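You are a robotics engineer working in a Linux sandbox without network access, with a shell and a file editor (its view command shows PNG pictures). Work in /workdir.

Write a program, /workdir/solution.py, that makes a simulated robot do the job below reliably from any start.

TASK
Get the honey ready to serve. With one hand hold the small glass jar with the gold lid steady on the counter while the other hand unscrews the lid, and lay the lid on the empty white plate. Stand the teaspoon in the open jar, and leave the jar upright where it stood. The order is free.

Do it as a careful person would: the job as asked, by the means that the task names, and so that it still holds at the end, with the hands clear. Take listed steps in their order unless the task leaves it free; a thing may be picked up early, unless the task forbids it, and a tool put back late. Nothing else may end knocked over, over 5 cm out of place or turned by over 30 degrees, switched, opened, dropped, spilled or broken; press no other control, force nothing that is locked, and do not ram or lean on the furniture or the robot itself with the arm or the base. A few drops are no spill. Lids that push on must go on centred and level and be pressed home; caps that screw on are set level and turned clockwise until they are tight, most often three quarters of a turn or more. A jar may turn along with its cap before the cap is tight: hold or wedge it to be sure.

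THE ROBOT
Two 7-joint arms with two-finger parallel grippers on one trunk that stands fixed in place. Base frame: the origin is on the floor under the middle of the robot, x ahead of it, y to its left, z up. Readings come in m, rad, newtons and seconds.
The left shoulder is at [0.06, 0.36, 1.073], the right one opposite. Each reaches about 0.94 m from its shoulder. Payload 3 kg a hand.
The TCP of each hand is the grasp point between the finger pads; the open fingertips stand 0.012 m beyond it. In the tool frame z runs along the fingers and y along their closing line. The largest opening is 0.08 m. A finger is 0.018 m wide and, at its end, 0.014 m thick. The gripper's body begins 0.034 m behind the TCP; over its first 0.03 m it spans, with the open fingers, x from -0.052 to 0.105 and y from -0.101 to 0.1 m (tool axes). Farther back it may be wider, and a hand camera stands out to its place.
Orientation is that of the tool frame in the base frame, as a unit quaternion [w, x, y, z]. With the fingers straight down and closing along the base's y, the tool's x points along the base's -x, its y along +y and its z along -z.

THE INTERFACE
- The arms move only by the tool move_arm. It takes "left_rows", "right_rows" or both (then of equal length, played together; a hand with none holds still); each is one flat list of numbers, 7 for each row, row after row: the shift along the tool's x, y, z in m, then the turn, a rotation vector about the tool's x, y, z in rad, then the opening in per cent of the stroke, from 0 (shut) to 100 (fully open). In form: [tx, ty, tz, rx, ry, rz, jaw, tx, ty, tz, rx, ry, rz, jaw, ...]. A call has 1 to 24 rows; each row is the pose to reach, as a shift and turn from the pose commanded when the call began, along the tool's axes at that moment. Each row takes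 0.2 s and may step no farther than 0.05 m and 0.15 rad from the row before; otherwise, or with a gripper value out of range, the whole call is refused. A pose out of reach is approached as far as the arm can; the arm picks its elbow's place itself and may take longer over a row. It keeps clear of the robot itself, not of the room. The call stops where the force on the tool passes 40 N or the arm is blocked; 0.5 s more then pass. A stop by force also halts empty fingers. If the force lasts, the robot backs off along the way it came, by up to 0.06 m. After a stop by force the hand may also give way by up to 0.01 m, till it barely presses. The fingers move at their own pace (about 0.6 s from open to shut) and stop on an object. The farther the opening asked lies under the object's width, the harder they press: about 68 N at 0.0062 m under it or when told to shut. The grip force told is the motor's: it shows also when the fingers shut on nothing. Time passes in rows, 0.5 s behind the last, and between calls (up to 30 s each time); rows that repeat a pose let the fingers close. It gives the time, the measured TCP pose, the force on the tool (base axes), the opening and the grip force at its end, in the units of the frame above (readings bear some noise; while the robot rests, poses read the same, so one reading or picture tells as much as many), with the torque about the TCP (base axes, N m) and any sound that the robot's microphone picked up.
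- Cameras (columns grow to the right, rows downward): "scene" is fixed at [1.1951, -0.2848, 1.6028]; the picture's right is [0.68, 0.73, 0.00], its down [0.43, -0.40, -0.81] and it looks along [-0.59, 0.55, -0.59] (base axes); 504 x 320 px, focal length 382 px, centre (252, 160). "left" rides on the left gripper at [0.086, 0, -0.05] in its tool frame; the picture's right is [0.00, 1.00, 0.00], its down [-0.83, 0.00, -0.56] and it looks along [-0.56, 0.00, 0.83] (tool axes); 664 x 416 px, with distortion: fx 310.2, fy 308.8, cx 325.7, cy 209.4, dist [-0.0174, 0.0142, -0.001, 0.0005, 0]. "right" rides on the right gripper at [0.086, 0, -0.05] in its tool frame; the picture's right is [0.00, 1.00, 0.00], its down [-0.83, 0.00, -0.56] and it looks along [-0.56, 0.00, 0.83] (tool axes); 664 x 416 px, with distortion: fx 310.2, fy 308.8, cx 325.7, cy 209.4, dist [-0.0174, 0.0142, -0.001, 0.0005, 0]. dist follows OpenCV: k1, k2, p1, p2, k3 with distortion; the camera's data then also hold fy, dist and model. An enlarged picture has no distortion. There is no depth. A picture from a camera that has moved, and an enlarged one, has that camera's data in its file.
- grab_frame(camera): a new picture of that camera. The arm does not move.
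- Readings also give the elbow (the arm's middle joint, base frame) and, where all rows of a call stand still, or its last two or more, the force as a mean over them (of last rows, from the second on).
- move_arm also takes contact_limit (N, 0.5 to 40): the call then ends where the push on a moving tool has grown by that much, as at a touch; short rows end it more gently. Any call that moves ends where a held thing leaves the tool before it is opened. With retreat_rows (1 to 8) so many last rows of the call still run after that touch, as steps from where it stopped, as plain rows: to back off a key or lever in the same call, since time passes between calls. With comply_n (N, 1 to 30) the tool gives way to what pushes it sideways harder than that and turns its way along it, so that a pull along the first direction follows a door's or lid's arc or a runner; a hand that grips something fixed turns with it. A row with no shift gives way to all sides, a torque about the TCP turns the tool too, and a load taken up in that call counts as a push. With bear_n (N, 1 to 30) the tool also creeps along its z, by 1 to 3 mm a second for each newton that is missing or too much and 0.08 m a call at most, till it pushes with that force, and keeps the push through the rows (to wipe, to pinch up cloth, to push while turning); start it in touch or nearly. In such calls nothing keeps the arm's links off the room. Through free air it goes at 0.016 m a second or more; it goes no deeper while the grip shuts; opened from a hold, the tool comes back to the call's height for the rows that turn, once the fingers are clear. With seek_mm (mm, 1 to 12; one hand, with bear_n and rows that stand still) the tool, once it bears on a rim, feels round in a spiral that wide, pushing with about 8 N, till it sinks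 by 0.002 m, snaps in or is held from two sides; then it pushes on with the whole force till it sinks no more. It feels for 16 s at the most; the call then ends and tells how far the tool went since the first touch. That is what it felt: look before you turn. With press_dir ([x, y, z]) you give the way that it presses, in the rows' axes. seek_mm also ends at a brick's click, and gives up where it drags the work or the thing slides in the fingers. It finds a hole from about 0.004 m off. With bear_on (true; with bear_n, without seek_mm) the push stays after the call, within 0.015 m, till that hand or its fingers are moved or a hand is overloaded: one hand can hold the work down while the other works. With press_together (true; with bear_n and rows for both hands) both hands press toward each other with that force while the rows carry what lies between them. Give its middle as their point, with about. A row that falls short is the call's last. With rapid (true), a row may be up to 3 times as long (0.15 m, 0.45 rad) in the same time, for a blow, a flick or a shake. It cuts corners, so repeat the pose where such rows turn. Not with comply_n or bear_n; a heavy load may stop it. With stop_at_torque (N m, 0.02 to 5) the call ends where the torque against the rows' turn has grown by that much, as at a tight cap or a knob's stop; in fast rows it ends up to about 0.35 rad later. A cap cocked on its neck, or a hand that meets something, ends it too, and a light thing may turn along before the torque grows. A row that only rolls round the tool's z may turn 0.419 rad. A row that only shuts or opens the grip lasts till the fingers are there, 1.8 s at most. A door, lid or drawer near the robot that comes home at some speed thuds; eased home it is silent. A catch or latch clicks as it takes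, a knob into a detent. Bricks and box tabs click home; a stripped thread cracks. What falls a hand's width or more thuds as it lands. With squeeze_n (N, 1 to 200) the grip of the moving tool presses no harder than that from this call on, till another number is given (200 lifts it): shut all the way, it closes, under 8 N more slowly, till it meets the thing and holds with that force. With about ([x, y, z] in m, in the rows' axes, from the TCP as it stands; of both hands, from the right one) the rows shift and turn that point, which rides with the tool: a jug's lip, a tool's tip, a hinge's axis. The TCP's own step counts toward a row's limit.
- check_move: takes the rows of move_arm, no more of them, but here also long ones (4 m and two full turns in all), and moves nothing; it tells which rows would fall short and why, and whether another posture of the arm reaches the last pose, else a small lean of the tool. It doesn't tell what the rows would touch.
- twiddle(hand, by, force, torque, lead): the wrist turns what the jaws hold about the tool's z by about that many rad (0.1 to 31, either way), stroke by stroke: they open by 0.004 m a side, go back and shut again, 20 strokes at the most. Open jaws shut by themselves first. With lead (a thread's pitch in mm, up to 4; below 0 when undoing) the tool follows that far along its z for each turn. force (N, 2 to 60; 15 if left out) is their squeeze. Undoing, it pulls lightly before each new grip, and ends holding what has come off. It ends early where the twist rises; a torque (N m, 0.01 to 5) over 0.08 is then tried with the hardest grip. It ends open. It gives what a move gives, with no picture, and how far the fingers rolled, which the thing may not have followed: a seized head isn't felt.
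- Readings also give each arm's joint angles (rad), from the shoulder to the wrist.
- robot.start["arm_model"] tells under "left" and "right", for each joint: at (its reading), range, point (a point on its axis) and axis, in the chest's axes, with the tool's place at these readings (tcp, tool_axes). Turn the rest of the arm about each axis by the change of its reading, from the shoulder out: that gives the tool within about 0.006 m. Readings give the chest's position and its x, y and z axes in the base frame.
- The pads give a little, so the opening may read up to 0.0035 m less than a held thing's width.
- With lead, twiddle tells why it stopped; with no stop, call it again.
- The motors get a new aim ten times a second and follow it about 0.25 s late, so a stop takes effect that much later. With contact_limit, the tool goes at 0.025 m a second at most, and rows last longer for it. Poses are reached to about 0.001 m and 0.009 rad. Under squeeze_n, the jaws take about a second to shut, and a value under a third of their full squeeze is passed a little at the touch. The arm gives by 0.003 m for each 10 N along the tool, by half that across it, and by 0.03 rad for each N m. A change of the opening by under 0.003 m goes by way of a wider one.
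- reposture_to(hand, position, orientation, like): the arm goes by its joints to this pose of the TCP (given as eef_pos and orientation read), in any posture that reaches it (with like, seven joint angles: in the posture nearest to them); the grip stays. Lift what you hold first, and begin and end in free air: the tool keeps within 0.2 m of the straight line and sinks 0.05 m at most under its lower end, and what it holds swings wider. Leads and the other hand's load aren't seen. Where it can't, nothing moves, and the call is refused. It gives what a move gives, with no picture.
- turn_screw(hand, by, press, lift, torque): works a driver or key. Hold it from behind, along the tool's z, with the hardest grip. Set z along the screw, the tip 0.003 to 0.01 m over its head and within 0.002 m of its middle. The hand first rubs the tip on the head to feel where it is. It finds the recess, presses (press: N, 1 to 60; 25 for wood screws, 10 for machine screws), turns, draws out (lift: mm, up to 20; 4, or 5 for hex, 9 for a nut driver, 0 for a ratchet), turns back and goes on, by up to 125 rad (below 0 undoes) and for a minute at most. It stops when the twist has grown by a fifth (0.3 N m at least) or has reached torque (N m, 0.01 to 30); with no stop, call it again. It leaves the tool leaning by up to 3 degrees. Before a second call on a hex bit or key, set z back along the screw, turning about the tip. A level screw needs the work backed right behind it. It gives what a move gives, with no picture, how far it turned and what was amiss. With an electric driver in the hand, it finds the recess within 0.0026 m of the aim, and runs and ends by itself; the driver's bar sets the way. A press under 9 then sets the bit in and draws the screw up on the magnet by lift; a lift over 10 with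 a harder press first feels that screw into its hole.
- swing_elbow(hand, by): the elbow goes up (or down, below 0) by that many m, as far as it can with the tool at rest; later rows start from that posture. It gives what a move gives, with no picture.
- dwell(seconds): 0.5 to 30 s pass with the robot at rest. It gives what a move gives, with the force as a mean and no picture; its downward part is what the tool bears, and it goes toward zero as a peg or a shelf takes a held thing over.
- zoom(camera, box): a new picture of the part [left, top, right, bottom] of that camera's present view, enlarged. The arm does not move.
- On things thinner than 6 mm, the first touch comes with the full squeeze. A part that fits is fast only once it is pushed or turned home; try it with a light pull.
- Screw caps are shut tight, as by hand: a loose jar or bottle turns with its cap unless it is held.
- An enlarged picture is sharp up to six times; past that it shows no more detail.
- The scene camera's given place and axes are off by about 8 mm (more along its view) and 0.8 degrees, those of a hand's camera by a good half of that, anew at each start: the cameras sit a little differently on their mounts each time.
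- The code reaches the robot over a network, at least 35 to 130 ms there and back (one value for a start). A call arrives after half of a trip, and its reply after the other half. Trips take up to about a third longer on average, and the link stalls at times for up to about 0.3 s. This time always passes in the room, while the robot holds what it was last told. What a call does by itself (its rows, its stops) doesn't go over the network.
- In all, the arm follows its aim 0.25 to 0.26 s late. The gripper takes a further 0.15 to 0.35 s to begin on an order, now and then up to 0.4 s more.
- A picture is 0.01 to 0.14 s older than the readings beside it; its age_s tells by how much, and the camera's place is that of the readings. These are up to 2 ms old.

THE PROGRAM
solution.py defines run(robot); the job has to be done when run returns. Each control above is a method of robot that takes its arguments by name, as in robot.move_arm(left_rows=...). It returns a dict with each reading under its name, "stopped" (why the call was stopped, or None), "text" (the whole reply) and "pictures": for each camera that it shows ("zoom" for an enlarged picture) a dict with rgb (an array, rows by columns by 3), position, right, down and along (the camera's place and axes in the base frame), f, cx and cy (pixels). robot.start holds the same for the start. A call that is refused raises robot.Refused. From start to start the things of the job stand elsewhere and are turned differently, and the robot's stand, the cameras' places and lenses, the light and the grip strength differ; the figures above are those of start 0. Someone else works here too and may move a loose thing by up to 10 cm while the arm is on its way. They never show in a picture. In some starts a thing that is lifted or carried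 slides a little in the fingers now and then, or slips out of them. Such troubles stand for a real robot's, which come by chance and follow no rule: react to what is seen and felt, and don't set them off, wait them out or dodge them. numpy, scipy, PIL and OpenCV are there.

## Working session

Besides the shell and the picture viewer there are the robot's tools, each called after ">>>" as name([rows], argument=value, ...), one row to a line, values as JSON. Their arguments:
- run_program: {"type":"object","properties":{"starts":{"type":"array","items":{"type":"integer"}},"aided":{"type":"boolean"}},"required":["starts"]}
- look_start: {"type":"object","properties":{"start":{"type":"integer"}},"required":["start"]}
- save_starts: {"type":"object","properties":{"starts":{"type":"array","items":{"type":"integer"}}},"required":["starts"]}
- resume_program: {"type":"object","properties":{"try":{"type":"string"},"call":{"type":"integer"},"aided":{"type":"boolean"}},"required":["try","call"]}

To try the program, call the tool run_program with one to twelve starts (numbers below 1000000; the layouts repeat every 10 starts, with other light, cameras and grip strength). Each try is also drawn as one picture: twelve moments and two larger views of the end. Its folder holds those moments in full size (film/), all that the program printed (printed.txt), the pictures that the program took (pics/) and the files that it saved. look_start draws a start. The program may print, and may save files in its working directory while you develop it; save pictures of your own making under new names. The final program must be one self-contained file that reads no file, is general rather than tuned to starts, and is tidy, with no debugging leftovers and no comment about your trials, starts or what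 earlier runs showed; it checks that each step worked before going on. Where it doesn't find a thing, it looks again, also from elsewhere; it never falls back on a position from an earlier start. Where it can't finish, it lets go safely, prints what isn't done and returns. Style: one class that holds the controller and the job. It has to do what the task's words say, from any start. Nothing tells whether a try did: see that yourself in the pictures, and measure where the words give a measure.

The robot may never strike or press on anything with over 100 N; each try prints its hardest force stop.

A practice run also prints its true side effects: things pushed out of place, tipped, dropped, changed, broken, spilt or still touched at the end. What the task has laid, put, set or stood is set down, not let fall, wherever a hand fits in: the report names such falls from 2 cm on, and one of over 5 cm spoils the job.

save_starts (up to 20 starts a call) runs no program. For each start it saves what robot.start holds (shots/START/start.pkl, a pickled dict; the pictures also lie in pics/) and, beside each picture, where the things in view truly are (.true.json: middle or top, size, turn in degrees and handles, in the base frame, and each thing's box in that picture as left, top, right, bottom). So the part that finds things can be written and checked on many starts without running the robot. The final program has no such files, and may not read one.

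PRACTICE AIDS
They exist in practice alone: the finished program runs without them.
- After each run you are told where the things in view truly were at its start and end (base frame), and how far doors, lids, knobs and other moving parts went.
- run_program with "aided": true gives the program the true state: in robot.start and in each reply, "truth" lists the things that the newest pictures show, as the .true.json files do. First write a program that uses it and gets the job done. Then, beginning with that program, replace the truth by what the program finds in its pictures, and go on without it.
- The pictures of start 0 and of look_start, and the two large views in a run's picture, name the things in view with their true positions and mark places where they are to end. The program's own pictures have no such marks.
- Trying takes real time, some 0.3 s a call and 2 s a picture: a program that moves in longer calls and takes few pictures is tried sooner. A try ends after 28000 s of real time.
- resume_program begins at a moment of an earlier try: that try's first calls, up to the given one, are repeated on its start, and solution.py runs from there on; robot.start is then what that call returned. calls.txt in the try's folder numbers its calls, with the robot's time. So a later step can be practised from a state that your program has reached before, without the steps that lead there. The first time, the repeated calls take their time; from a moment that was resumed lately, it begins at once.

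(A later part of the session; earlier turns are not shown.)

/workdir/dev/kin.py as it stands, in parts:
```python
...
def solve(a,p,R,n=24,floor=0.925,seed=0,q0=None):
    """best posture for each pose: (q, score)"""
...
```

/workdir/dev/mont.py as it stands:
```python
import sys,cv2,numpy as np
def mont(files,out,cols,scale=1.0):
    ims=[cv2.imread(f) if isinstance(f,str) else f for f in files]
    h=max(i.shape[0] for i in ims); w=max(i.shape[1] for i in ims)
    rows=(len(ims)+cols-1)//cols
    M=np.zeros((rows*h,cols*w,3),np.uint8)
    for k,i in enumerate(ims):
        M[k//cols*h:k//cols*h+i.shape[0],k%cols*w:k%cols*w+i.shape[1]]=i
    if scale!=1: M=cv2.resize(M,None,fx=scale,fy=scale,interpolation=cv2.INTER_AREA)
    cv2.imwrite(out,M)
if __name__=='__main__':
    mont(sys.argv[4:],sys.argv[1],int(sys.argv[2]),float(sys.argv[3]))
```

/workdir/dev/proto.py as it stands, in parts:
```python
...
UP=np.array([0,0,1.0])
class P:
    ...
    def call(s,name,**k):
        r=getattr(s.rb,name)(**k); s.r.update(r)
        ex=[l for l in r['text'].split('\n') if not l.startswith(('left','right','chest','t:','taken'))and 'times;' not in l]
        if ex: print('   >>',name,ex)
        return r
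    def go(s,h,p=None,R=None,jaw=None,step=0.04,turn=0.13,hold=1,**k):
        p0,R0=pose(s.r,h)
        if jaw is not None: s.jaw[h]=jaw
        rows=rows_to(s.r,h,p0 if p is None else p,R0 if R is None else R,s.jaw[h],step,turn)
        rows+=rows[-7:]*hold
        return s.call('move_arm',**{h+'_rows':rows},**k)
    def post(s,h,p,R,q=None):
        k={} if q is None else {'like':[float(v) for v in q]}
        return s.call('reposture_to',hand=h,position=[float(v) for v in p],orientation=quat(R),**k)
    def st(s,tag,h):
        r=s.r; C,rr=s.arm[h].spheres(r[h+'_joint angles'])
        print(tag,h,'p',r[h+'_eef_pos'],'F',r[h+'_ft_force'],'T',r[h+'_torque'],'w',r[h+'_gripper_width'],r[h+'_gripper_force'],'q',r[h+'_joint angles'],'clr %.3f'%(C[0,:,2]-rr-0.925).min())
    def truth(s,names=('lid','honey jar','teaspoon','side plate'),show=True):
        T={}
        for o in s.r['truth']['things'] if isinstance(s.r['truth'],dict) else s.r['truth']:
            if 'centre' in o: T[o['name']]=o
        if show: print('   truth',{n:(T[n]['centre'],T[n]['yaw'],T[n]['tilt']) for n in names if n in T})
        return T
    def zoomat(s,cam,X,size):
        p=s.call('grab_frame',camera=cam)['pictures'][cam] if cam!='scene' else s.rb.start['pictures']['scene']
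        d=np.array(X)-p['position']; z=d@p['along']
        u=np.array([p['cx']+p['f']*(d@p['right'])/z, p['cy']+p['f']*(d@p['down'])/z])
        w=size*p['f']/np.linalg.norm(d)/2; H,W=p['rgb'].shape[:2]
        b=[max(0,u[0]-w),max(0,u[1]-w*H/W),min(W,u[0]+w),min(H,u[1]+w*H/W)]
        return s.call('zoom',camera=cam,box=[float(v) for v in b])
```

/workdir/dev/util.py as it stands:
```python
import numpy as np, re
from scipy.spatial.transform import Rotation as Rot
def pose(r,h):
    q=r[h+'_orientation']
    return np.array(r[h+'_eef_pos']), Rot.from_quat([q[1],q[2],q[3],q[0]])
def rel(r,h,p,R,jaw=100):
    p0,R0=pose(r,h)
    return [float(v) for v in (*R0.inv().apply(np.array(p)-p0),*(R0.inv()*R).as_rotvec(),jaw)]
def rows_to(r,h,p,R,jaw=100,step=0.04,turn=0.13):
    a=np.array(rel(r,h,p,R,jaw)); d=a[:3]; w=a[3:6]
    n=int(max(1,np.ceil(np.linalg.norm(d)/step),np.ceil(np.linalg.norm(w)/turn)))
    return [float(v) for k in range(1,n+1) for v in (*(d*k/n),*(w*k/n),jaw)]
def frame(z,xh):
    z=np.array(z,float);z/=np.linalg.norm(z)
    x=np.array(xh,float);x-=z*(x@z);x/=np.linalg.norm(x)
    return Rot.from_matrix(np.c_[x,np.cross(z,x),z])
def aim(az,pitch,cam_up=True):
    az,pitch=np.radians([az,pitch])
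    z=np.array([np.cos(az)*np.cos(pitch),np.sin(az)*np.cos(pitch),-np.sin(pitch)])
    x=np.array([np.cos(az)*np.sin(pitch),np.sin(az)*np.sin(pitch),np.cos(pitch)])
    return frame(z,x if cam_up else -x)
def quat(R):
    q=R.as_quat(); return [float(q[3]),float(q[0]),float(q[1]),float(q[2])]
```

```bash
cd /workdir; D=$(ls -d runs/* | tail -1); cut -c1-260 $D/printed.txt; python3 dev/mont.py dev/m.png 3 1 $(ls $D/pics/*.png | tail -n +4)
```

```text
   truth {'lid': ([0.602, 0.001, 1.017], 156.0, 0), 'honey jar': ([0.602, 0.001, 0.973], 156.0, 0), 'teaspoon': ([0.671, -0.314, 0.932], -96.0, 0), 'side plate': ([0.8, 0.338, 0.935], 130.0, 0)}
[[0.2965 0.4271 0.0266 2.029  1.7263 1.2521 0.6813]] [0.8542] [0.0345]
pre right p [0.6019, -0.0826, 1.0854] F [-0.2, -0.2, -0.4] T [0.0, 0.03, -0.01] w 0.0798 0.0 q [0.298, 0.199, -0.14, 2.107, 1.593, 1.382, 0.852] clr 0.134
low right p [0.6024, -0.084, 0.9845] F [-0.8, 0.3, -0.3] T [0.01, 0.01, 0.01] w 0.0798 0.1 q [0.278, 0.382, -0.122, 2.103, 1.642, 1.391, 0.665] clr 0.035
in right p [0.6014, -0.0023, 0.9846] F [-0.5, 0.0, -0.1] T [-0.02, -0.01, -0.01] w 0.0798 0.0 q [0.358, 0.426, -0.038, 2.032, 1.745, 1.272, 0.681] clr 0.034
shut right p [0.6015, -0.0023, 0.9846] F [0.3, 0.4, -0.8] T [0.01, 0.06, -0.01] w 0.0691 61.2 q [0.356, 0.428, -0.038, 2.032, 1.745, 1.274, 0.682] clr 0.033
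   truth {'lid': ([0.602, 0.001, 1.018], 156.0, 0), 'honey jar': ([0.602, 0.001, 0.973], 156.0, 0), 'teaspoon': ([0.671, -0.314, 0.932], -96.0, 0), 'side plate': ([0.8, 0.338, 0.935], 130.0, 0)}
[[ 0.5174  0.2514 -0.0272  1.9604  0.8047  0.789   1.5197]] [0.9883] [0.1724]
pre left p [0.6022, 0.0618, 1.1429] F [-0.2, -0.2, -0.5] T [0.02, 0.0, -0.02] w 0.0798 0.0 q [0.209, 0.059, 0.162, 1.915, 0.663, 1.03, 1.628] clr 0.233
in left p [0.6023, 0.0006, 1.0237] F [-0.4, -1.1, -0.4] T [0.0, -0.04, 0.03] w 0.0798 0.0 q [0.347, 0.255, 0.155, 1.962, 0.75, 0.768, 1.545] clr 0.173
back left p [0.6023, 0.001, 1.0234] F [0.7, -0.2, -0.6] T [-0.02, 0.02, 0.0] w 0.0798 0.1 q [0.279, 0.424, 0.178, 1.662, 0.564, 1.232, 1.175] clr 0.173
shut left p [0.6025, 0.001, 1.0233] F [-2.8, 0.5, -0.3] T [0.01, -0.01, 0.0] w 0.0579 58.9 q [0.279, 0.426, 0.178, 1.658, 0.564, 1.234, 1.175] clr 0.173
shut right p [0.6019, -0.0026, 0.9846] F [1.8, -0.5, -0.3] T [0.02, 0.09, -0.01] w 0.0691 61.0 q [0.356, 0.428, -0.038, 2.032, 1.745, 1.272, 0.682] clr 0.033
turn -115 left p [0.6014, 0.0017, 1.0235] F [-0.9, 1.4, 1.2] T [0.03, 0.17, -1.12] w 0.0579 58.8 q [0.288, 0.374, 0.171, 1.747, 0.616, 1.126, 1.248] clr 0.173
      R [3.1, -1.9, -0.9] [-0.01, -0.14, 1.11]
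turn -90 left p [0.6022, 0.001, 1.0239] F [-3.3, 0.2, 3.2] T [0.04, 0.32, -0.05] w 0.0579 58.6 q [0.351, 0.246, 0.157, 1.977, 0.759, 0.74, 1.573] clr 0.173
      R [3.4, -0.3, 0.2] [-0.11, -0.14, 0.11]
turn -55 left p [0.6019, 0.0012, 1.0243] F [-4.3, 2.7, 5.4] T [0.05, 0.46, -0.09] w 0.0579 59.3 q [0.915, 0.197, -0.316, 2.128, 0.838, 0.342, 2.08] clr 0.173
      R [3.6, -0.6, -0.4] [0.11, -0.07, 0.08]
   truth {'lid': ([0.602, 0.001, 1.018], -134.0, 0), 'honey jar': ([0.602, 0.001, 0.973], 157.0, 0), 'teaspoon': ([0.671, -0.314, 0.932], -96.0, 0), 'side plate': ([0.8, 0.338, 0.935], 130.0, 0)}
   >> move_arm ["stopped in row 5 (left hand): the force on the tool changed by as much as was asked; the commanded pose now lies on the row's line, as far along as the tool got"]
pull left p [0.6019, 0.0015, 1.0251] F [-0.7, 0.7, -1.0] T [-0.01, 0.02, -0.04] w 0.0579 58.7 q [0.991, 0.201, -0.394, 2.124, 0.859, 0.353, 2.068] clr 0.174
back left p [0.6019, 0.0014, 1.0223] F [0.2, 0.2, -0.1] T [0.0, 0.01, 0.02] w 0.0798 0.0 q [0.667, 0.443, -0.286, 1.635, 0.737, 1.328, 1.077] clr 0.172
shut left p [0.6023, 0.0013, 1.0227] F [-0.2, -0.4, 1.1] T [0.0, -0.02, -0.01] w 0.0583 60.3 q [0.665, 0.443, -0.286, 1.635, 0.738, 1.328, 1.077] clr 0.172
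shut right p [0.6022, -0.0028, 0.9854] F [-1.2, 0.2, 0.5] T [-0.06, -0.01, 0.01] w 0.069 59.8 q [0.354, 0.426, -0.038, 2.032, 1.749, 1.274, 0.679] clr 0.034
turn -115 left p [0.602, 0.0017, 1.0227] F [0.1, -0.1, -0.2] T [0.05, 0.09, -0.03] w 0.0583 60.0 q [0.691, 0.38, -0.295, 1.745, 0.794, 1.187, 1.18] clr 0.172
      R [0.7, 0.9, -0.9] [-0.12, -0.06, 0.03]
turn -90 left p [0.602, 0.0012, 1.0234] F [-0.9, 1.4, 0.3] T [-0.03, 0.23, -0.01] w 0.0583 60.2 q [0.773, 0.264, -0.305, 1.951, 0.883, 0.838, 1.475] clr 0.173
      R [0.9, -1.3, 0.6] [0.04, -0.21, 0.0]
turn -55 left p [0.602, 0.0009, 1.0235] F [-1.7, 1.8, 0.0] T [-0.04, 0.22, -0.02] w 0.0583 59.8 q [0.93, 0.201, -0.332, 2.124, 0.845, 0.344, 2.072] clr 0.173
      R [3.2, -1.5, 0.4] [0.1, -0.11, -0.02]
   truth {'lid': ([0.602, 0.0, 1.02], -63.0, 1), 'honey jar': ([0.603, 0.0, 0.974], 157.0, 1), 'teaspoon': ([0.671, -0.314, 0.932], -96.0, 0), 'side plate': ([0.8, 0.338, 0.935], 130.0, 0)}
   >> move_arm ["stopped in row 4 (left hand): the force on the tool changed by as much as was asked; the commanded pose now lies on the row's line, as far along as the tool got"]
pull left p [0.6019, 0.0008, 1.0251] F [-0.4, 1.8, -1.3] T [-0.03, 0.01, -0.03] w 0.0583 60.0 q [1.052, 0.209, -0.459, 2.119, 0.876, 0.365, 2.056] clr 0.175
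back left p [0.6025, 0.0013, 1.0231] F [-0.1, -0.7, 0.1] T [0.0, 0.02, -0.01] w 0.0801 0.0 q [0.716, 0.442, -0.344, 1.646, 0.761, 1.325, 1.066] clr 0.172
shut left p [0.6027, 0.0006, 1.023] F [0.0, 0.1, 0.1] T [0.0, 0.0, 0.0] w 0.0584 59.4 q [0.716, 0.443, -0.342, 1.642, 0.763, 1.325, 1.068] clr 0.173
shut right p [0.6027, -0.0032, 0.9869] F [-0.1, -0.1, -1.5] T [-0.04, -0.02, 0.0] w 0.069 59.9 q [0.353, 0.426, -0.037, 2.032, 1.751, 1.279, 0.672] clr 0.035
turn -115 left p [0.602, 0.0013, 1.0227] F [2.0, 0.0, 0.1] T [0.02, 0.0, 0.0] w 0.0584 59.4 q [0.742, 0.386, -0.353, 1.744, 0.81, 1.197, 1.168] clr 0.172
      R [-1.8, 0.3, -0.5] [-0.05, 0.03, 0.03]
turn -90 left p [0.602, 0.001, 1.0231] F [2.5, -0.4, 0.5] T [0.01, -0.11, -0.06] w 0.0584 59.5 q [0.829, 0.269, -0.365, 1.951, 0.902, 0.841, 1.471] clr 0.172
      R [-2.1, 0.1, -1.4] [0.01, 0.04, 0.05]
turn -55 left p [0.6019, 0.0008, 1.0235] F [1.6, 0.0, -0.3] T [-0.03, -0.08, -0.06] w 0.0584 58.9 q [0.983, 0.204, -0.386, 2.122, 0.869, 0.353, 2.051] clr 0.173
      R [-0.6, -0.6, -2.2] [-0.01, 0.07, 0.01]
   truth {'lid': ([0.602, 0.0, 1.022], 6.0, 1), 'honey jar': ([0.603, 0.0, 0.975], 157.0, 1), 'teaspoon': ([0.671, -0.314, 0.932], -96.0, 0), 'side plate': ([0.8, 0.338, 0.935], 130.0, 0)}
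   >> move_arm ["stopped in row 4 (left hand): the force on the tool changed by as much as was asked; the commanded pose now lies on the row's line, as far along as the tool got"]
pull left p [0.6023, 0.0011, 1.0258] F [1.6, 0.5, -2.2] T [-0.07, -0.12, 0.0] w 0.0584 59.6 q [1.0, 0.202, -0.403, 2.122, 0.859, 0.354, 2.065] clr 0.175
back left p [0.6015, 0.0013, 1.0228] F [-0.2, 0.1, -0.8] T [-0.02, -0.02, -0.02] w 0.08 0.1 q [0.675, 0.436, -0.295, 1.648, 0.744, 1.316, 1.075] clr 0.172
shut left p [0.602, 0.0011, 1.0228] F [0.8, -0.4, 0.4] T [-0.03, -0.07, -0.01] w 0.0578 59.3 q [0.714, 0.442, -0.342, 1.644, 0.763, 1.325, 1.066] clr 0.173
shut right p [0.6025, -0.0028, 0.9883] F [-0.5, 0.6, -3.0] T [-0.01, -0.06, 0.01] w 0.069 59.6 q [0.353, 0.422, -0.037, 2.032, 1.749, 1.278, 0.674] clr 0.037
turn -115 left p [0.602, 0.0011, 1.023] F [1.2, 0.4, 0.1] T [0.04, -0.02, -0.08] w 0.0578 59.6 q [0.74, 0.389, -0.353, 1.738, 0.806, 1.204, 1.169] clr 0.173
      R [-0.9, 0.3, -2.1] [0.01, -0.05, 0.02]
turn -90 left p [0.6017, 0.0011, 1.0233] F [2.8, -1.1, 0.9] T [-0.03, 0.01, -0.07] w 0.0578 59.4 q [0.827, 0.267, -0.363, 1.955, 0.906, 0.84, 1.47] clr 0.172
      R [-1.9, 0.5, -2.3] [-0.03, -0.06, 0.08]
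turn -55 left p [0.6016, 0.0009, 1.0233] F [-1.1, 0.6, 1.4] T [-0.04, -0.02, -0.03] w 0.0578 58.5 q [0.986, 0.204, -0.389, 2.122, 0.855, 0.354, 2.072] clr 0.174
      R [0.2, -0.6, -3.2] [0.01, 0.0, -0.01]
   truth {'lid': ([0.602, 0.001, 1.024], 77.0, 1), 'honey jar': ([0.603, 0.001, 0.976], 157.0, 1), 'teaspoon': ([0.671, -0.314, 0.932], -96.0, 0), 'side plate': ([0.8, 0.338, 0.935], 130.0, 0)}
pull left p [0.6017, -0.0, 1.0381] F [0.0, -0.2, -0.5] T [-0.01, 0.02, 0.01] w 0.0578 59.6 q [1.194, 0.202, -0.609, 2.112, 0.864, 0.401, 2.084] clr 0.188
   truth {'lid': ([0.602, 0.0, 1.058], 77.0, 1), 'honey jar': ([0.603, 0.0, 0.977], 157.0, 1), 'teaspoon': ([0.671, -0.314, 0.932], -96.0, 0), 'side plate': ([0.8, 0.338, 0.935], 130.0, 0)}
```

View /workdir/dev/m.png

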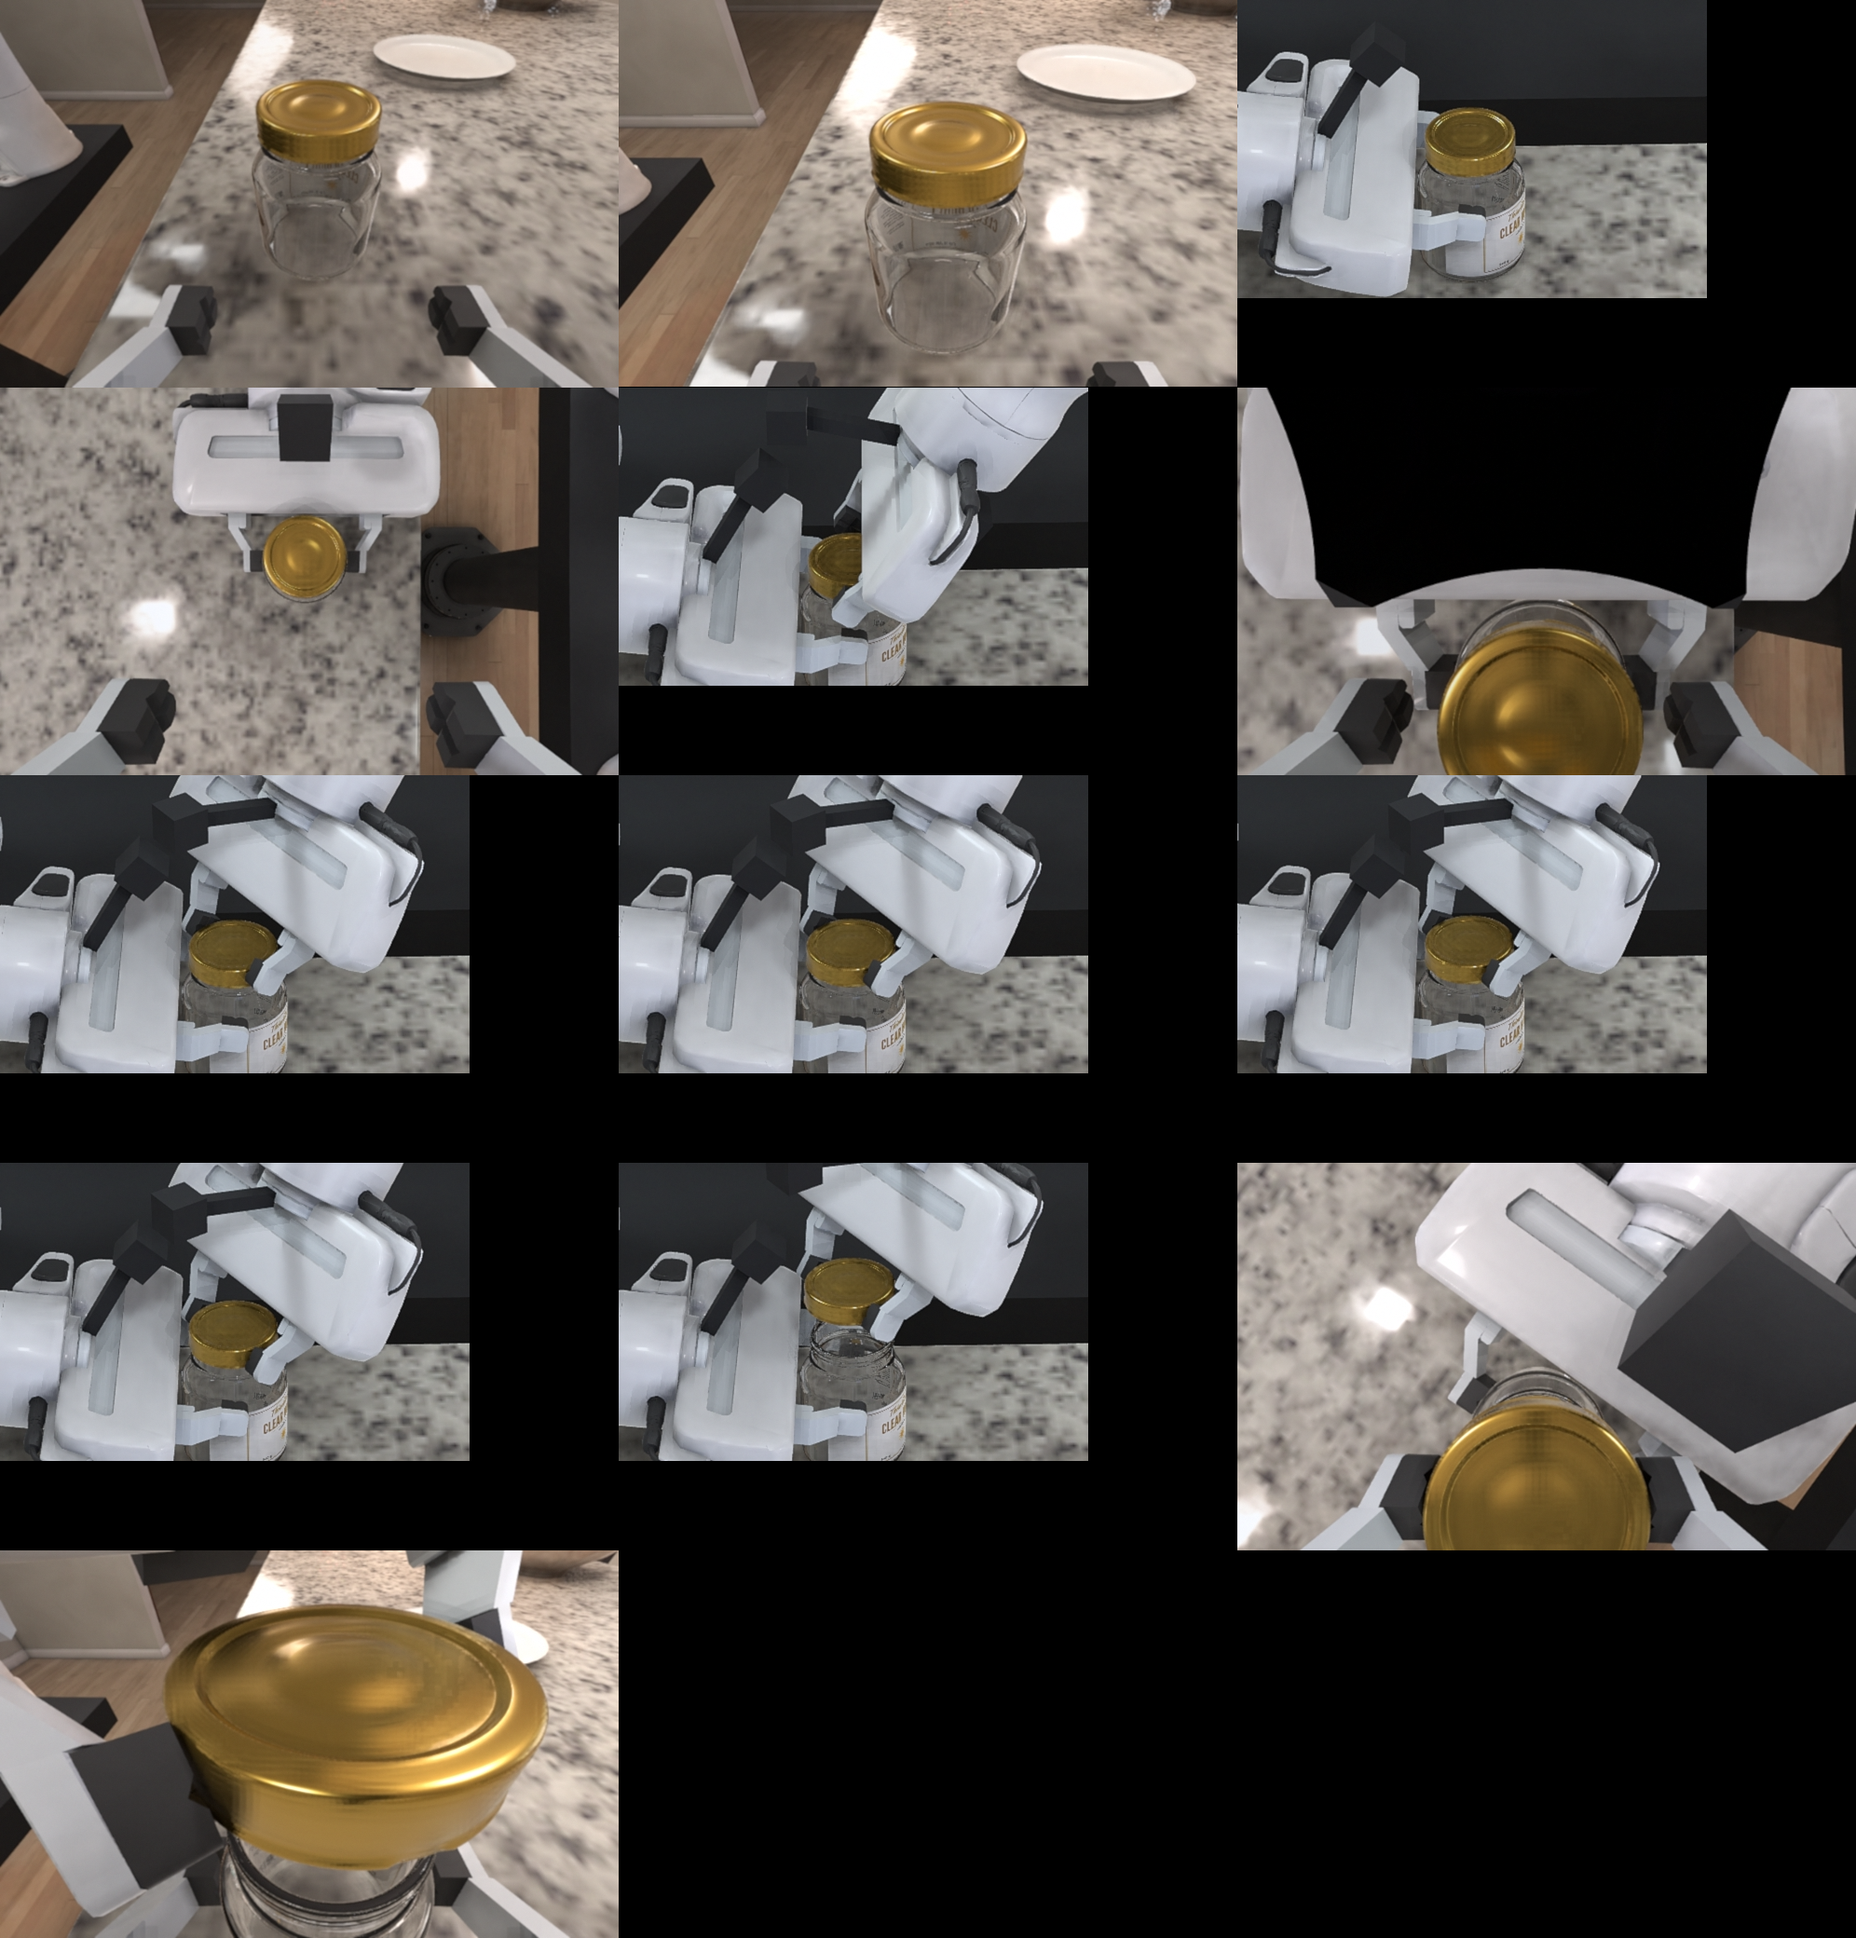

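```bash
cd /workdir; cat > solution.py <<'E'
import sys; sys.path.insert(0,'/workdir/dev')
from proto import *
def run(robot):
    s=P(robot); T=s.truth()
    S=np.array(T['teaspoon']['centre']); yaw=T['teaspoon']['yaw']; PL=np.array(T['side plate']['centre']); J=np.array(T['honey jar']['centre'])
    R=aim(yaw+90,58,False); d=np.array([np.cos(np.radians(yaw+90)),np.sin(np.radians(yaw+90)),0])
    s.go('right',S-0.09*d+0.1*UP,R)
    s.go('right',S-0.09*d+0.018*UP,R,contact_limit=3); s.st('side','right')
    s.zoomat('right',S,0.17)
    print(s.r['pictures']['zoom']['position'])
    s.go('right',S-0.09*d+0.1*UP,R)
    R=aim(yaw+90,56,True)
    s.go('right',S+[0,0,0.15],aim(0,90,False))
    R=aim(0,58,False)
    s.go('left',PL-[0.17,0,0]+0.1*UP,R)
    s.go('left',PL-[0.17,0,0]+0.018*UP,R,contact_limit=3); s.st('side','left')
    s.zoomat('left',PL,0.25)
    s.go('left',PL-[0.17,0,0]+0.1*UP,R)
    # feel the plate's profile
    R=aim(0,90,False)
    s.go('left',PL-[0.09,0,0]+0.06*UP,R,jaw=0)
    for r in (0.15,0.095,0.085,0.075,0.065,0.055,0.045,0.03,0):
        s.go('left',PL-[r,0,0]+0.03*UP,R)
        s.go('left',PL-[r,0,0]-0.005*UP,R,step=0.002,contact_limit=2)
        print('r',r,s.r['left_eef_pos'],s.r['left_ft_force'])
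        s.go('left',PL-[r,0,0]+0.03*UP,R)
    s.go('left',PL+0.2*UP,R,jaw=100)
    s.go('right',J+[-0.08,-0.05,0.0],aim(30,58,False)); s.zoomat('right',J,0.2)
    s.go('right',S+[0,0,0.15],aim(0,90,False))
    s.zoomat('right',S,0.2)
E
```

```text
(no output)
```

>>> run_program(starts=[3], aided=true)

```text
start 3: the program ran to its end; ended at 72 s after 46 calls; force stops 0; side effects: none; picture: runs/008_start3/film.png
truly, at the start (base frame, m): honey jar middle [0.602, 0.001, 0.973], turned 156.0 degrees; side plate middle [0.8, 0.338, 0.935], turned 130.0 degrees; teaspoon middle [0.671, -0.314, 0.932], turned -96.0 degrees; honey jar top [0.602, 0.001, 0.929], turned 156.0 degrees; lid middle [0.602, 0.001, 1.017], turned 156.0 degrees
truly, at the end (base frame, m): honey jar middle [0.602, 0.001, 0.973], turned 156.0 degrees; side plate middle [0.8, 0.338, 0.935], turned 130.0 degrees; teaspoon middle [0.671, -0.314, 0.932], turned -96.0 degrees; honey jar top [0.602, 0.001, 0.929], turned 156.0 degrees; lid middle [0.602, 0.001, 1.017], turned 156.0 degrees; sponge middle [0.8, -0.58, 0.941]
truly, parts that move: middle unit top drawer slides from 0 (shut) to 480 (open) mm: 0 at the start, 0 to 0 on the way, 0 at the end
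oon': ([0.671, -0.314, 0.932], -96.0, 0), 'side plate': ([0.8, 0.338, 0.935], 130.0, 0)}
side right p [0.5824, -0.3048, 0.9489] F [-0.3, 0.6, -0.6] T [-0.03, 0.01, -0.01] w 0.0798 0.0 q [-0.243, 0.054, 0.213, 2.51, -1.14, 0.054, 1.196] clr 0.092
[ 0.4832 -0.2948  0.9449]
side left p [0.6304, 0.3377, 0.9533] F [-0.1, -0.7, 0.7] T [-0.01, 0.04, -0.02] w 0.0798 0.0 q [0.086, 0.136, -0.077, 2.484, -0.195, -0.038, 0.202] clr 0.098
   >> move_arm ["stopped in row 16 (left hand): the force on the tool changed by as much as was asked; the commanded pose now lies on the row's line, as far along as the tool got"]
r 0.15 [0.6494, 0.3373, 0.9372] [0.5, 0.5, 0.3]
   >> move_arm ["stopped in row 6 (left hand): the force on the tool changed by as much as was asked; the commanded pose now lies on the row's line, as far along as the tool got"]
r 0.095 [0.7047, 0.3384, 0.9574] [0.2, 0.1, -0.2]
   >> move_arm ["stopped in row 7 (left hand): the force on the tool changed by as much as was asked; the commanded pose now lies on the row's line, as far along as the tool got"]
r 0.085 [0.7156, 0.3374, 0.9559] [-0.3, -0.6, 0.3]
   >> move_arm ["stopped in row 9 (left hand): the force on the tool changed by as much as was asked; the commanded pose now lies on the row's line, as far along as the tool got"]
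r 0.075 [0.7248, 0.3378, 0.9515] [0.3, 0.2, -0.2]
   >> move_arm ["stopped in row 11 (left hand): the force on the tool changed by as much as was asked; the commanded pose now lies on the row's line, as far along as the tool got"]
r 0.065 [0.7352, 0.3382, 0.948] [0.8, -0.5, 0.4]
   >> move_arm ["stopped in row 13 (left hand): the force on the tool changed by as much as was asked; the commanded pose now lies on the row's line, as far along as the tool got"]
r 0.055 [0.745, 0.3379, 0.9433] [-0.6, -0.8, 0.6]
   >> move_arm ["stopped in row 13 (left hand): the force on the tool changed by as much as was asked; the commanded pose now lies on the row's line, as far along as the tool got"]
r 0.045 [0.7553, 0.3382, 0.9433] [0.3, 0.0, 1.1]
   >> move_arm ["stopped in row 13 (left hand): the force on the tool changed by as much as was asked; the commanded pose now lies on the row's line, as far along as the tool got"]
r 0.03 [0.7698, 0.3377, 0.9434] [0.2, 0.0, -0.4]
   >> move_arm ["stopped in row 13 (left hand): the force on the tool changed by as much as was asked; the commanded pose now lies on the row's line, as far along as the tool got"]
r 0 [0.8005, 0.3376, 0.9433] [-0.3, -0.4, -0.1]
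```

```bash
cd /workdir; D=$(ls -d runs/* | tail -1); cut -c1-160 $D/printed.txt | grep -v '>>'; python3 dev/mont.py dev/m.png 2 1 $(ls $D/pics/*zoom.png); ls $D/pics/*zoom.png
```

```text
   truth {'lid': ([0.602, 0.001, 1.017], 156.0, 0), 'honey jar': ([0.602, 0.001, 0.973], 156.0, 0), 'teaspoon': ([0.671, -0.314, 0.932], -96.0, 0), 'side plate'
side right p [0.5824, -0.3048, 0.9489] F [-0.3, 0.6, -0.6] T [-0.03, 0.01, -0.01] w 0.0798 0.0 q [-0.243, 0.054, 0.213, 2.51, -1.14, 0.054, 1.196] clr 0.092
[ 0.4832 -0.2948  0.9449]
side left p [0.6304, 0.3377, 0.9533] F [-0.1, -0.7, 0.7] T [-0.01, 0.04, -0.02] w 0.0798 0.0 q [0.086, 0.136, -0.077, 2.484, -0.195, -0.038, 0.202] clr 0.098
r 0.15 [0.6494, 0.3373, 0.9372] [0.5, 0.5, 0.3]
r 0.095 [0.7047, 0.3384, 0.9574] [0.2, 0.1, -0.2]
r 0.085 [0.7156, 0.3374, 0.9559] [-0.3, -0.6, 0.3]
r 0.075 [0.7248, 0.3378, 0.9515] [0.3, 0.2, -0.2]
r 0.065 [0.7352, 0.3382, 0.948] [0.8, -0.5, 0.4]
r 0.055 [0.745, 0.3379, 0.9433] [-0.6, -0.8, 0.6]
r 0.045 [0.7553, 0.3382, 0.9433] [0.3, 0.0, 1.1]
r 0.03 [0.7698, 0.3377, 0.9434] [0.2, 0.0, -0.4]
r 0 [0.8005, 0.3376, 0.9433] [-0.3, -0.4, -0.1]
runs/008_start3/pics/005_zoom.png
runs/008_start3/pics/012_zoom.png
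runs/008_start3/pics/054_zoom.png
runs/008_start3/pics/058_zoom.png
```

View /workdir/dev/m.png

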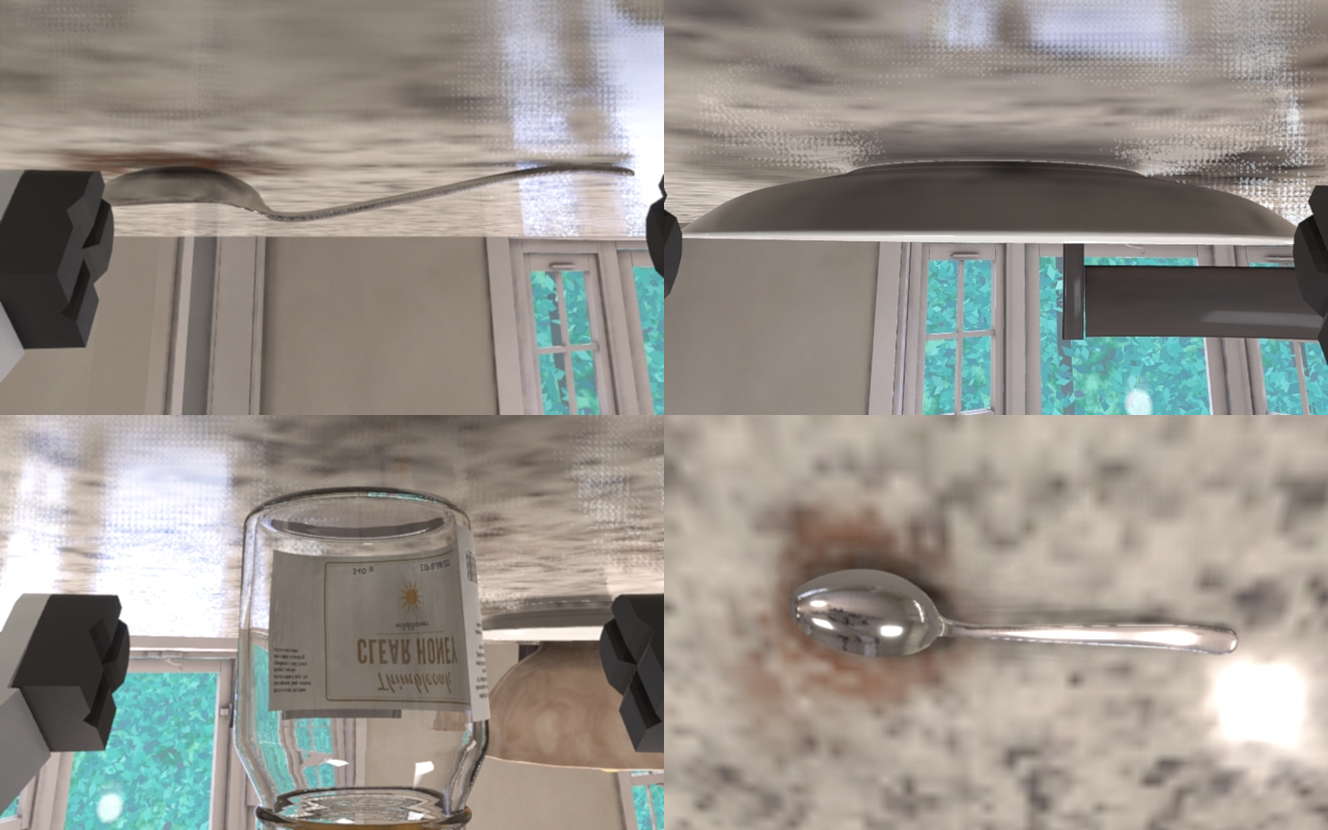

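```bash
cd /workdir; cat > solution.py <<'E'
import sys; sys.path.insert(0,'/workdir/dev')
from proto import *
def run(robot):
    s=P(robot); T=s.truth(); h='right'
    for al,s0 in ((40,0.113),(25,0.113),(10,0.113),(0,0.113)):
        s.call('grab_frame',camera='scene'); T=s.truth(('teaspoon',))
        S=np.array(T['teaspoon']['centre']); yaw=T['teaspoon']['yaw']
        d=np.array([np.cos(np.radians(yaw)),np.sin(np.radians(yaw)),0]); tip=S+0.07*d; tip[2]=0.925
        R=aim(yaw,90-al,True)
        G=tip-s0*d-R.apply([-0.009,0,0.012])
        q,sc,cl=solve(s.arm[h],G,R.as_matrix(),q0=s.r[h+'_joint angles']); print(q,sc,cl)
        s.post(h,G+0.1*UP,R,q[0])
        s.go(h,G+0.012*UP,R,jaw=35)
        s.go(h,G-0.006*UP,R,step=0.002,contact_limit=2); s.st('touch',h); print('dz',s.r[h+'_eef_pos'][2]-G[2])
        p=pose(s.r,h)[0]
        s.go(h,jaw=0,hold=3,squeeze_n=40); s.st('shut',h)
        s.call('grab_frame',camera=h)
        s.go(h,p+0.02*UP,R,step=0.01); s.st('up',h)
        s.call('grab_frame',camera=h); s.truth(('teaspoon',))
        s.zoomat('scene',p,0.3)
        s.go(h,p+0.15*UP,R); 
        s.go(h,p+0.15*UP,aim(yaw,130-al,True)); s.st('turned',h)
        s.call('grab_frame',camera=h); s.truth(('teaspoon',))
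        s.go(h,p+0.03*UP,R); s.go(h,p,R,step=0.003,contact_limit=3); s.st('down',h)
        s.go(h,jaw=35,hold=3); s.go(h,p+0.1*UP)
E
```

```text
(no output)
```

>>> run_program(starts=[4], aided=true)

```text
start 4: the program crashed; ended at 44 s after 34 calls; force stops 0; side effects: none; picture: runs/009_start4/film.png
truly, at the start (base frame, m): honey jar middle [0.575, -0.026, 0.973], turned 122.0 degrees; side plate middle [0.888, 0.338, 0.935], turned -109.0 degrees; teaspoon middle [0.869, -0.034, 0.932], turned 19.0 degrees; honey jar top [0.575, -0.026, 0.929], turned 122.0 degrees; lid middle [0.575, -0.026, 1.017], turned 122.0 degrees
truly, at the end (base frame, m): honey jar middle [0.568, -0.019, 0.973], turned 118.0 degrees; side plate middle [0.888, 0.338, 0.935], turned -109.0 degrees; teaspoon middle [0.87, -0.032, 0.932], turned 19.0 degrees; honey jar top [0.568, -0.019, 0.929], turned 118.0 degrees; lid middle [0.568, -0.019, 1.017], turned 118.0 degrees; middle unit top drawer middle [0.745, 0.207, 0.77], slid to 0.0 (shut 0.0, open 0.48)
truly, parts that move: middle unit top drawer slides from 0 (shut) to 480 (open) mm: 0 at the start, 0 to 0 on the way, 0 at the end
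{'teaspoon': ([0.862, -0.036, 1.063], 19.0, 26)}
down right p [0.8272, -0.0476, 0.9407] F [0.3, -0.6, -0.6] T [0.02, 0.01, -0.02] w 0.0074 47.1 q [0.134, 0.836, 0.281, 1.435, -0.719, 0.243, -2.576] clr 0.048
   truth {'teaspoon': ([0.87, -0.033, 0.932], 18.0, 0)}
[[ 0.3497  0.8668  0.0569  1.2389 -0.1233  0.604  -2.9925]] [0.9902] [0.1019]
   >> move_arm ["stopped in row 8 (right hand): the force on the tool changed by as much as was asked; the commanded pose now lies on the row's line, as far along as the tool got"]
touch right p [0.8315, -0.0447, 0.9399] F [0.0, 0.0, 0.4] T [0.01, 0.0, -0.03] w 0.0283 0.1 q [0.356, 0.864, 0.049, 1.244, -0.117, 0.595, -3.002] clr 0.102
dz 0.00022074219989387522
shut right p [0.8314, -0.0447, 0.9399] F [0.2, 0.2, -0.3] T [-0.02, -0.02, 0.04] w 0.0071 49.0 q [0.356, 0.864, 0.047, 1.244, -0.117, 0.595, -3.0] clr 0.102
up right p [0.8317, -0.0452, 0.9612] F [0.2, 0.0, 0.4] T [0.01, 0.04, 0.02] w 0.0071 48.5 q [0.349, 0.838, 0.059, 1.232, -0.11, 0.641, -3.0] clr 0.124
   truth {'teaspoon': ([0.87, -0.033, 0.953], 18.0, 6)}
turned right p [0.8303, -0.0446, 1.0884] F [-0.6, -0.9, -0.2] T [-0.02, 0.01, 0.01] w 0.0071 49.0 q [0.377, 1.044, 0.058, 0.469, -0.077, 1.363, -3.051] clr 0.122
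   truth {'teaspoon': ([0.867, -0.033, 1.074], 18.0, 12)}
down right p [0.8316, -0.0447, 0.94] F [0.9, 0.5, 0.3] T [-0.01, 0.0, -0.05] w 0.0071 48.8 q [0.311, 0.867, 0.113, 1.243, -0.188, 0.6, -2.965] clr 0.102
   truth {'teaspoon': ([0.87, -0.032, 0.932], 19.0, 5)}
[[ 0.3865  1.1521  0.0067  0.6283 -0.0172  1.1869 -3.0794]] [0.9919] [0.1046]
Traceback (most recent call last):
  File "solution.py", line 12, in run
    s.post(h,G+0.1*UP,R,q[0])
    ~~~~~~^^^^^^^^^^^^^^^^^^^
  File "/workdir/dev/proto.py", line 22, in post
    return s.call('reposture_to',hand=h,position=[float(v) for v in p],orientation=quat(R),**k)
           ~~~~~~^^^^^^^^^^^^^^^^^^^^^^^^^^^^^^^^^^^^^^^^^^^^^^^^^^^^^^^^^^^^^^^^^^^^^^^^^^^^^^
  File "/workdir/dev/proto.py", line 10, in call
    r=getattr(s.rb,name)(**k); s.r.update(r)
Refused: it found no way there; nothing moved
```

```bash
cd /workdir; D=$(ls -d runs/* | tail -1); cut -c1-200 $D/printed.txt | grep -v 'by as much as was asked'; python3 dev/mont.py dev/m.png 4 0.7 $(ls $D/pics/*.png | tail -n +4 | grep -v scene)
```

```text
   truth {'lid': ([0.575, -0.026, 1.017], 122.0, 0), 'honey jar': ([0.575, -0.026, 0.973], 122.0, 0), 'teaspoon': ([0.869, -0.034, 0.932], 19.0, 0), 'side plate': ([0.888, 0.338, 0.935], -109.0, 0)}
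   truth {'teaspoon': ([0.869, -0.034, 0.932], 19.0, 0)}
[[ 0.1893  0.8245  0.2076  1.4505 -0.5939  0.2085 -2.6559]] [0.9858] [0.0475]
   >> move_arm ['the right forearm leant on something, up to 8 N']
touch right p [0.8273, -0.0488, 0.9402] F [-0.1, -0.6, -0.1] T [-0.01, 0.01, 0.02] w 0.028 0.0 q [0.211, 0.819, 0.182, 1.457, -0.553, 0.199, -2.681] clr 0.048
dz 0.0002223781953933912
shut right p [0.827, -0.0486, 0.9402] F [-0.3, 0.0, 0.2] T [0.0, -0.04, -0.01] w 0.0073 46.9 q [0.211, 0.817, 0.18, 1.459, -0.553, 0.201, -2.679] clr 0.048
up right p [0.8268, -0.0489, 0.9592] F [-0.1, -0.2, 0.1] T [0.0, 0.04, 0.01] w 0.0073 47.3 q [0.195, 0.787, 0.206, 1.463, -0.545, 0.23, -2.695] clr 0.068
   truth {'teaspoon': ([0.869, -0.034, 0.951], 19.0, 1)}
turned right p [0.8271, -0.0482, 1.0901] F [-0.2, -0.5, -1.3] T [-0.04, 0.03, 0.0] w 0.0073 47.4 q [0.279, 1.045, 0.384, 0.485, -0.361, 1.391, -3.021] clr 0.124
   truth {'teaspoon': ([0.862, -0.036, 1.063], 19.0, 26)}
down right p [0.8272, -0.0476, 0.9407] F [0.3, -0.6, -0.6] T [0.02, 0.01, -0.02] w 0.0074 47.1 q [0.134, 0.836, 0.281, 1.435, -0.719, 0.243, -2.576] clr 0.048
   truth {'teaspoon': ([0.87, -0.033, 0.932], 18.0, 0)}
[[ 0.3497  0.8668  0.0569  1.2389 -0.1233  0.604  -2.9925]] [0.9902] [0.1019]
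touch right p [0.8315, -0.0447, 0.9399] F [0.0, 0.0, 0.4] T [0.01, 0.0, -0.03] w 0.0283 0.1 q [0.356, 0.864, 0.049, 1.244, -0.117, 0.595, -3.002] clr 0.102
dz 0.00022074219989387522
shut right p [0.8314, -0.0447, 0.9399] F [0.2, 0.2, -0.3] T [-0.02, -0.02, 0.04] w 0.0071 49.0 q [0.356, 0.864, 0.047, 1.244, -0.117, 0.595, -3.0] clr 0.102
up right p [0.8317, -0.0452, 0.9612] F [0.2, 0.0, 0.4] T [0.01, 0.04, 0.02] w 0.0071 48.5 q [0.349, 0.838, 0.059, 1.232, -0.11, 0.641, -3.0] clr 0.124
   truth {'teaspoon': ([0.87, -0.033, 0.953], 18.0, 6)}
turned right p [0.8303, -0.0446, 1.0884] F [-0.6, -0.9, -0.2] T [-0.02, 0.01, 0.01] w 0.0071 49.0 q [0.377, 1.044, 0.058, 0.469, -0.077, 1.363, -3.051] clr 0.122
   truth {'teaspoon': ([0.867, -0.033, 1.074], 18.0, 12)}
down right p [0.8316, -0.0447, 0.94] F [0.9, 0.5, 0.3] T [-0.01, 0.0, -0.05] w 0.0071 48.8 q [0.311, 0.867, 0.113, 1.243, -0.188, 0.6, -2.965] clr 0.102
   truth {'teaspoon': ([0.87, -0.032, 0.932], 19.0, 5)}
[[ 0.3865  1.1521  0.0067  0.6283 -0.0172  1.1869 -3.0794]] [0.9919] [0.1046]
Traceback (most recent call last):
  File "solution.py", line 12, in run
    s.post(h,G+0.1*UP,R,q[0])
    ~~~~~~^^^^^^^^^^^^^^^^^^^
  File "/workdir/dev/proto.py", line 22, in post
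    return s.call('reposture_to',hand=h,position=[float(v) for v in p],orientation=quat(R),**k)
           ~~~~~~^^^^^^^^^^^^^^^^^^^^^^^^^^^^^^^^^^^^^^^^^^^^^^^^^^^^^^^^^^^^^^^^^^^^^^^^^^^^^^
  File "/workdir/dev/proto.py", line 10, in call
    r=getattr(s.rb,name)(**k); s.r.update(r)
Refused: it found no way there; nothing moved
```

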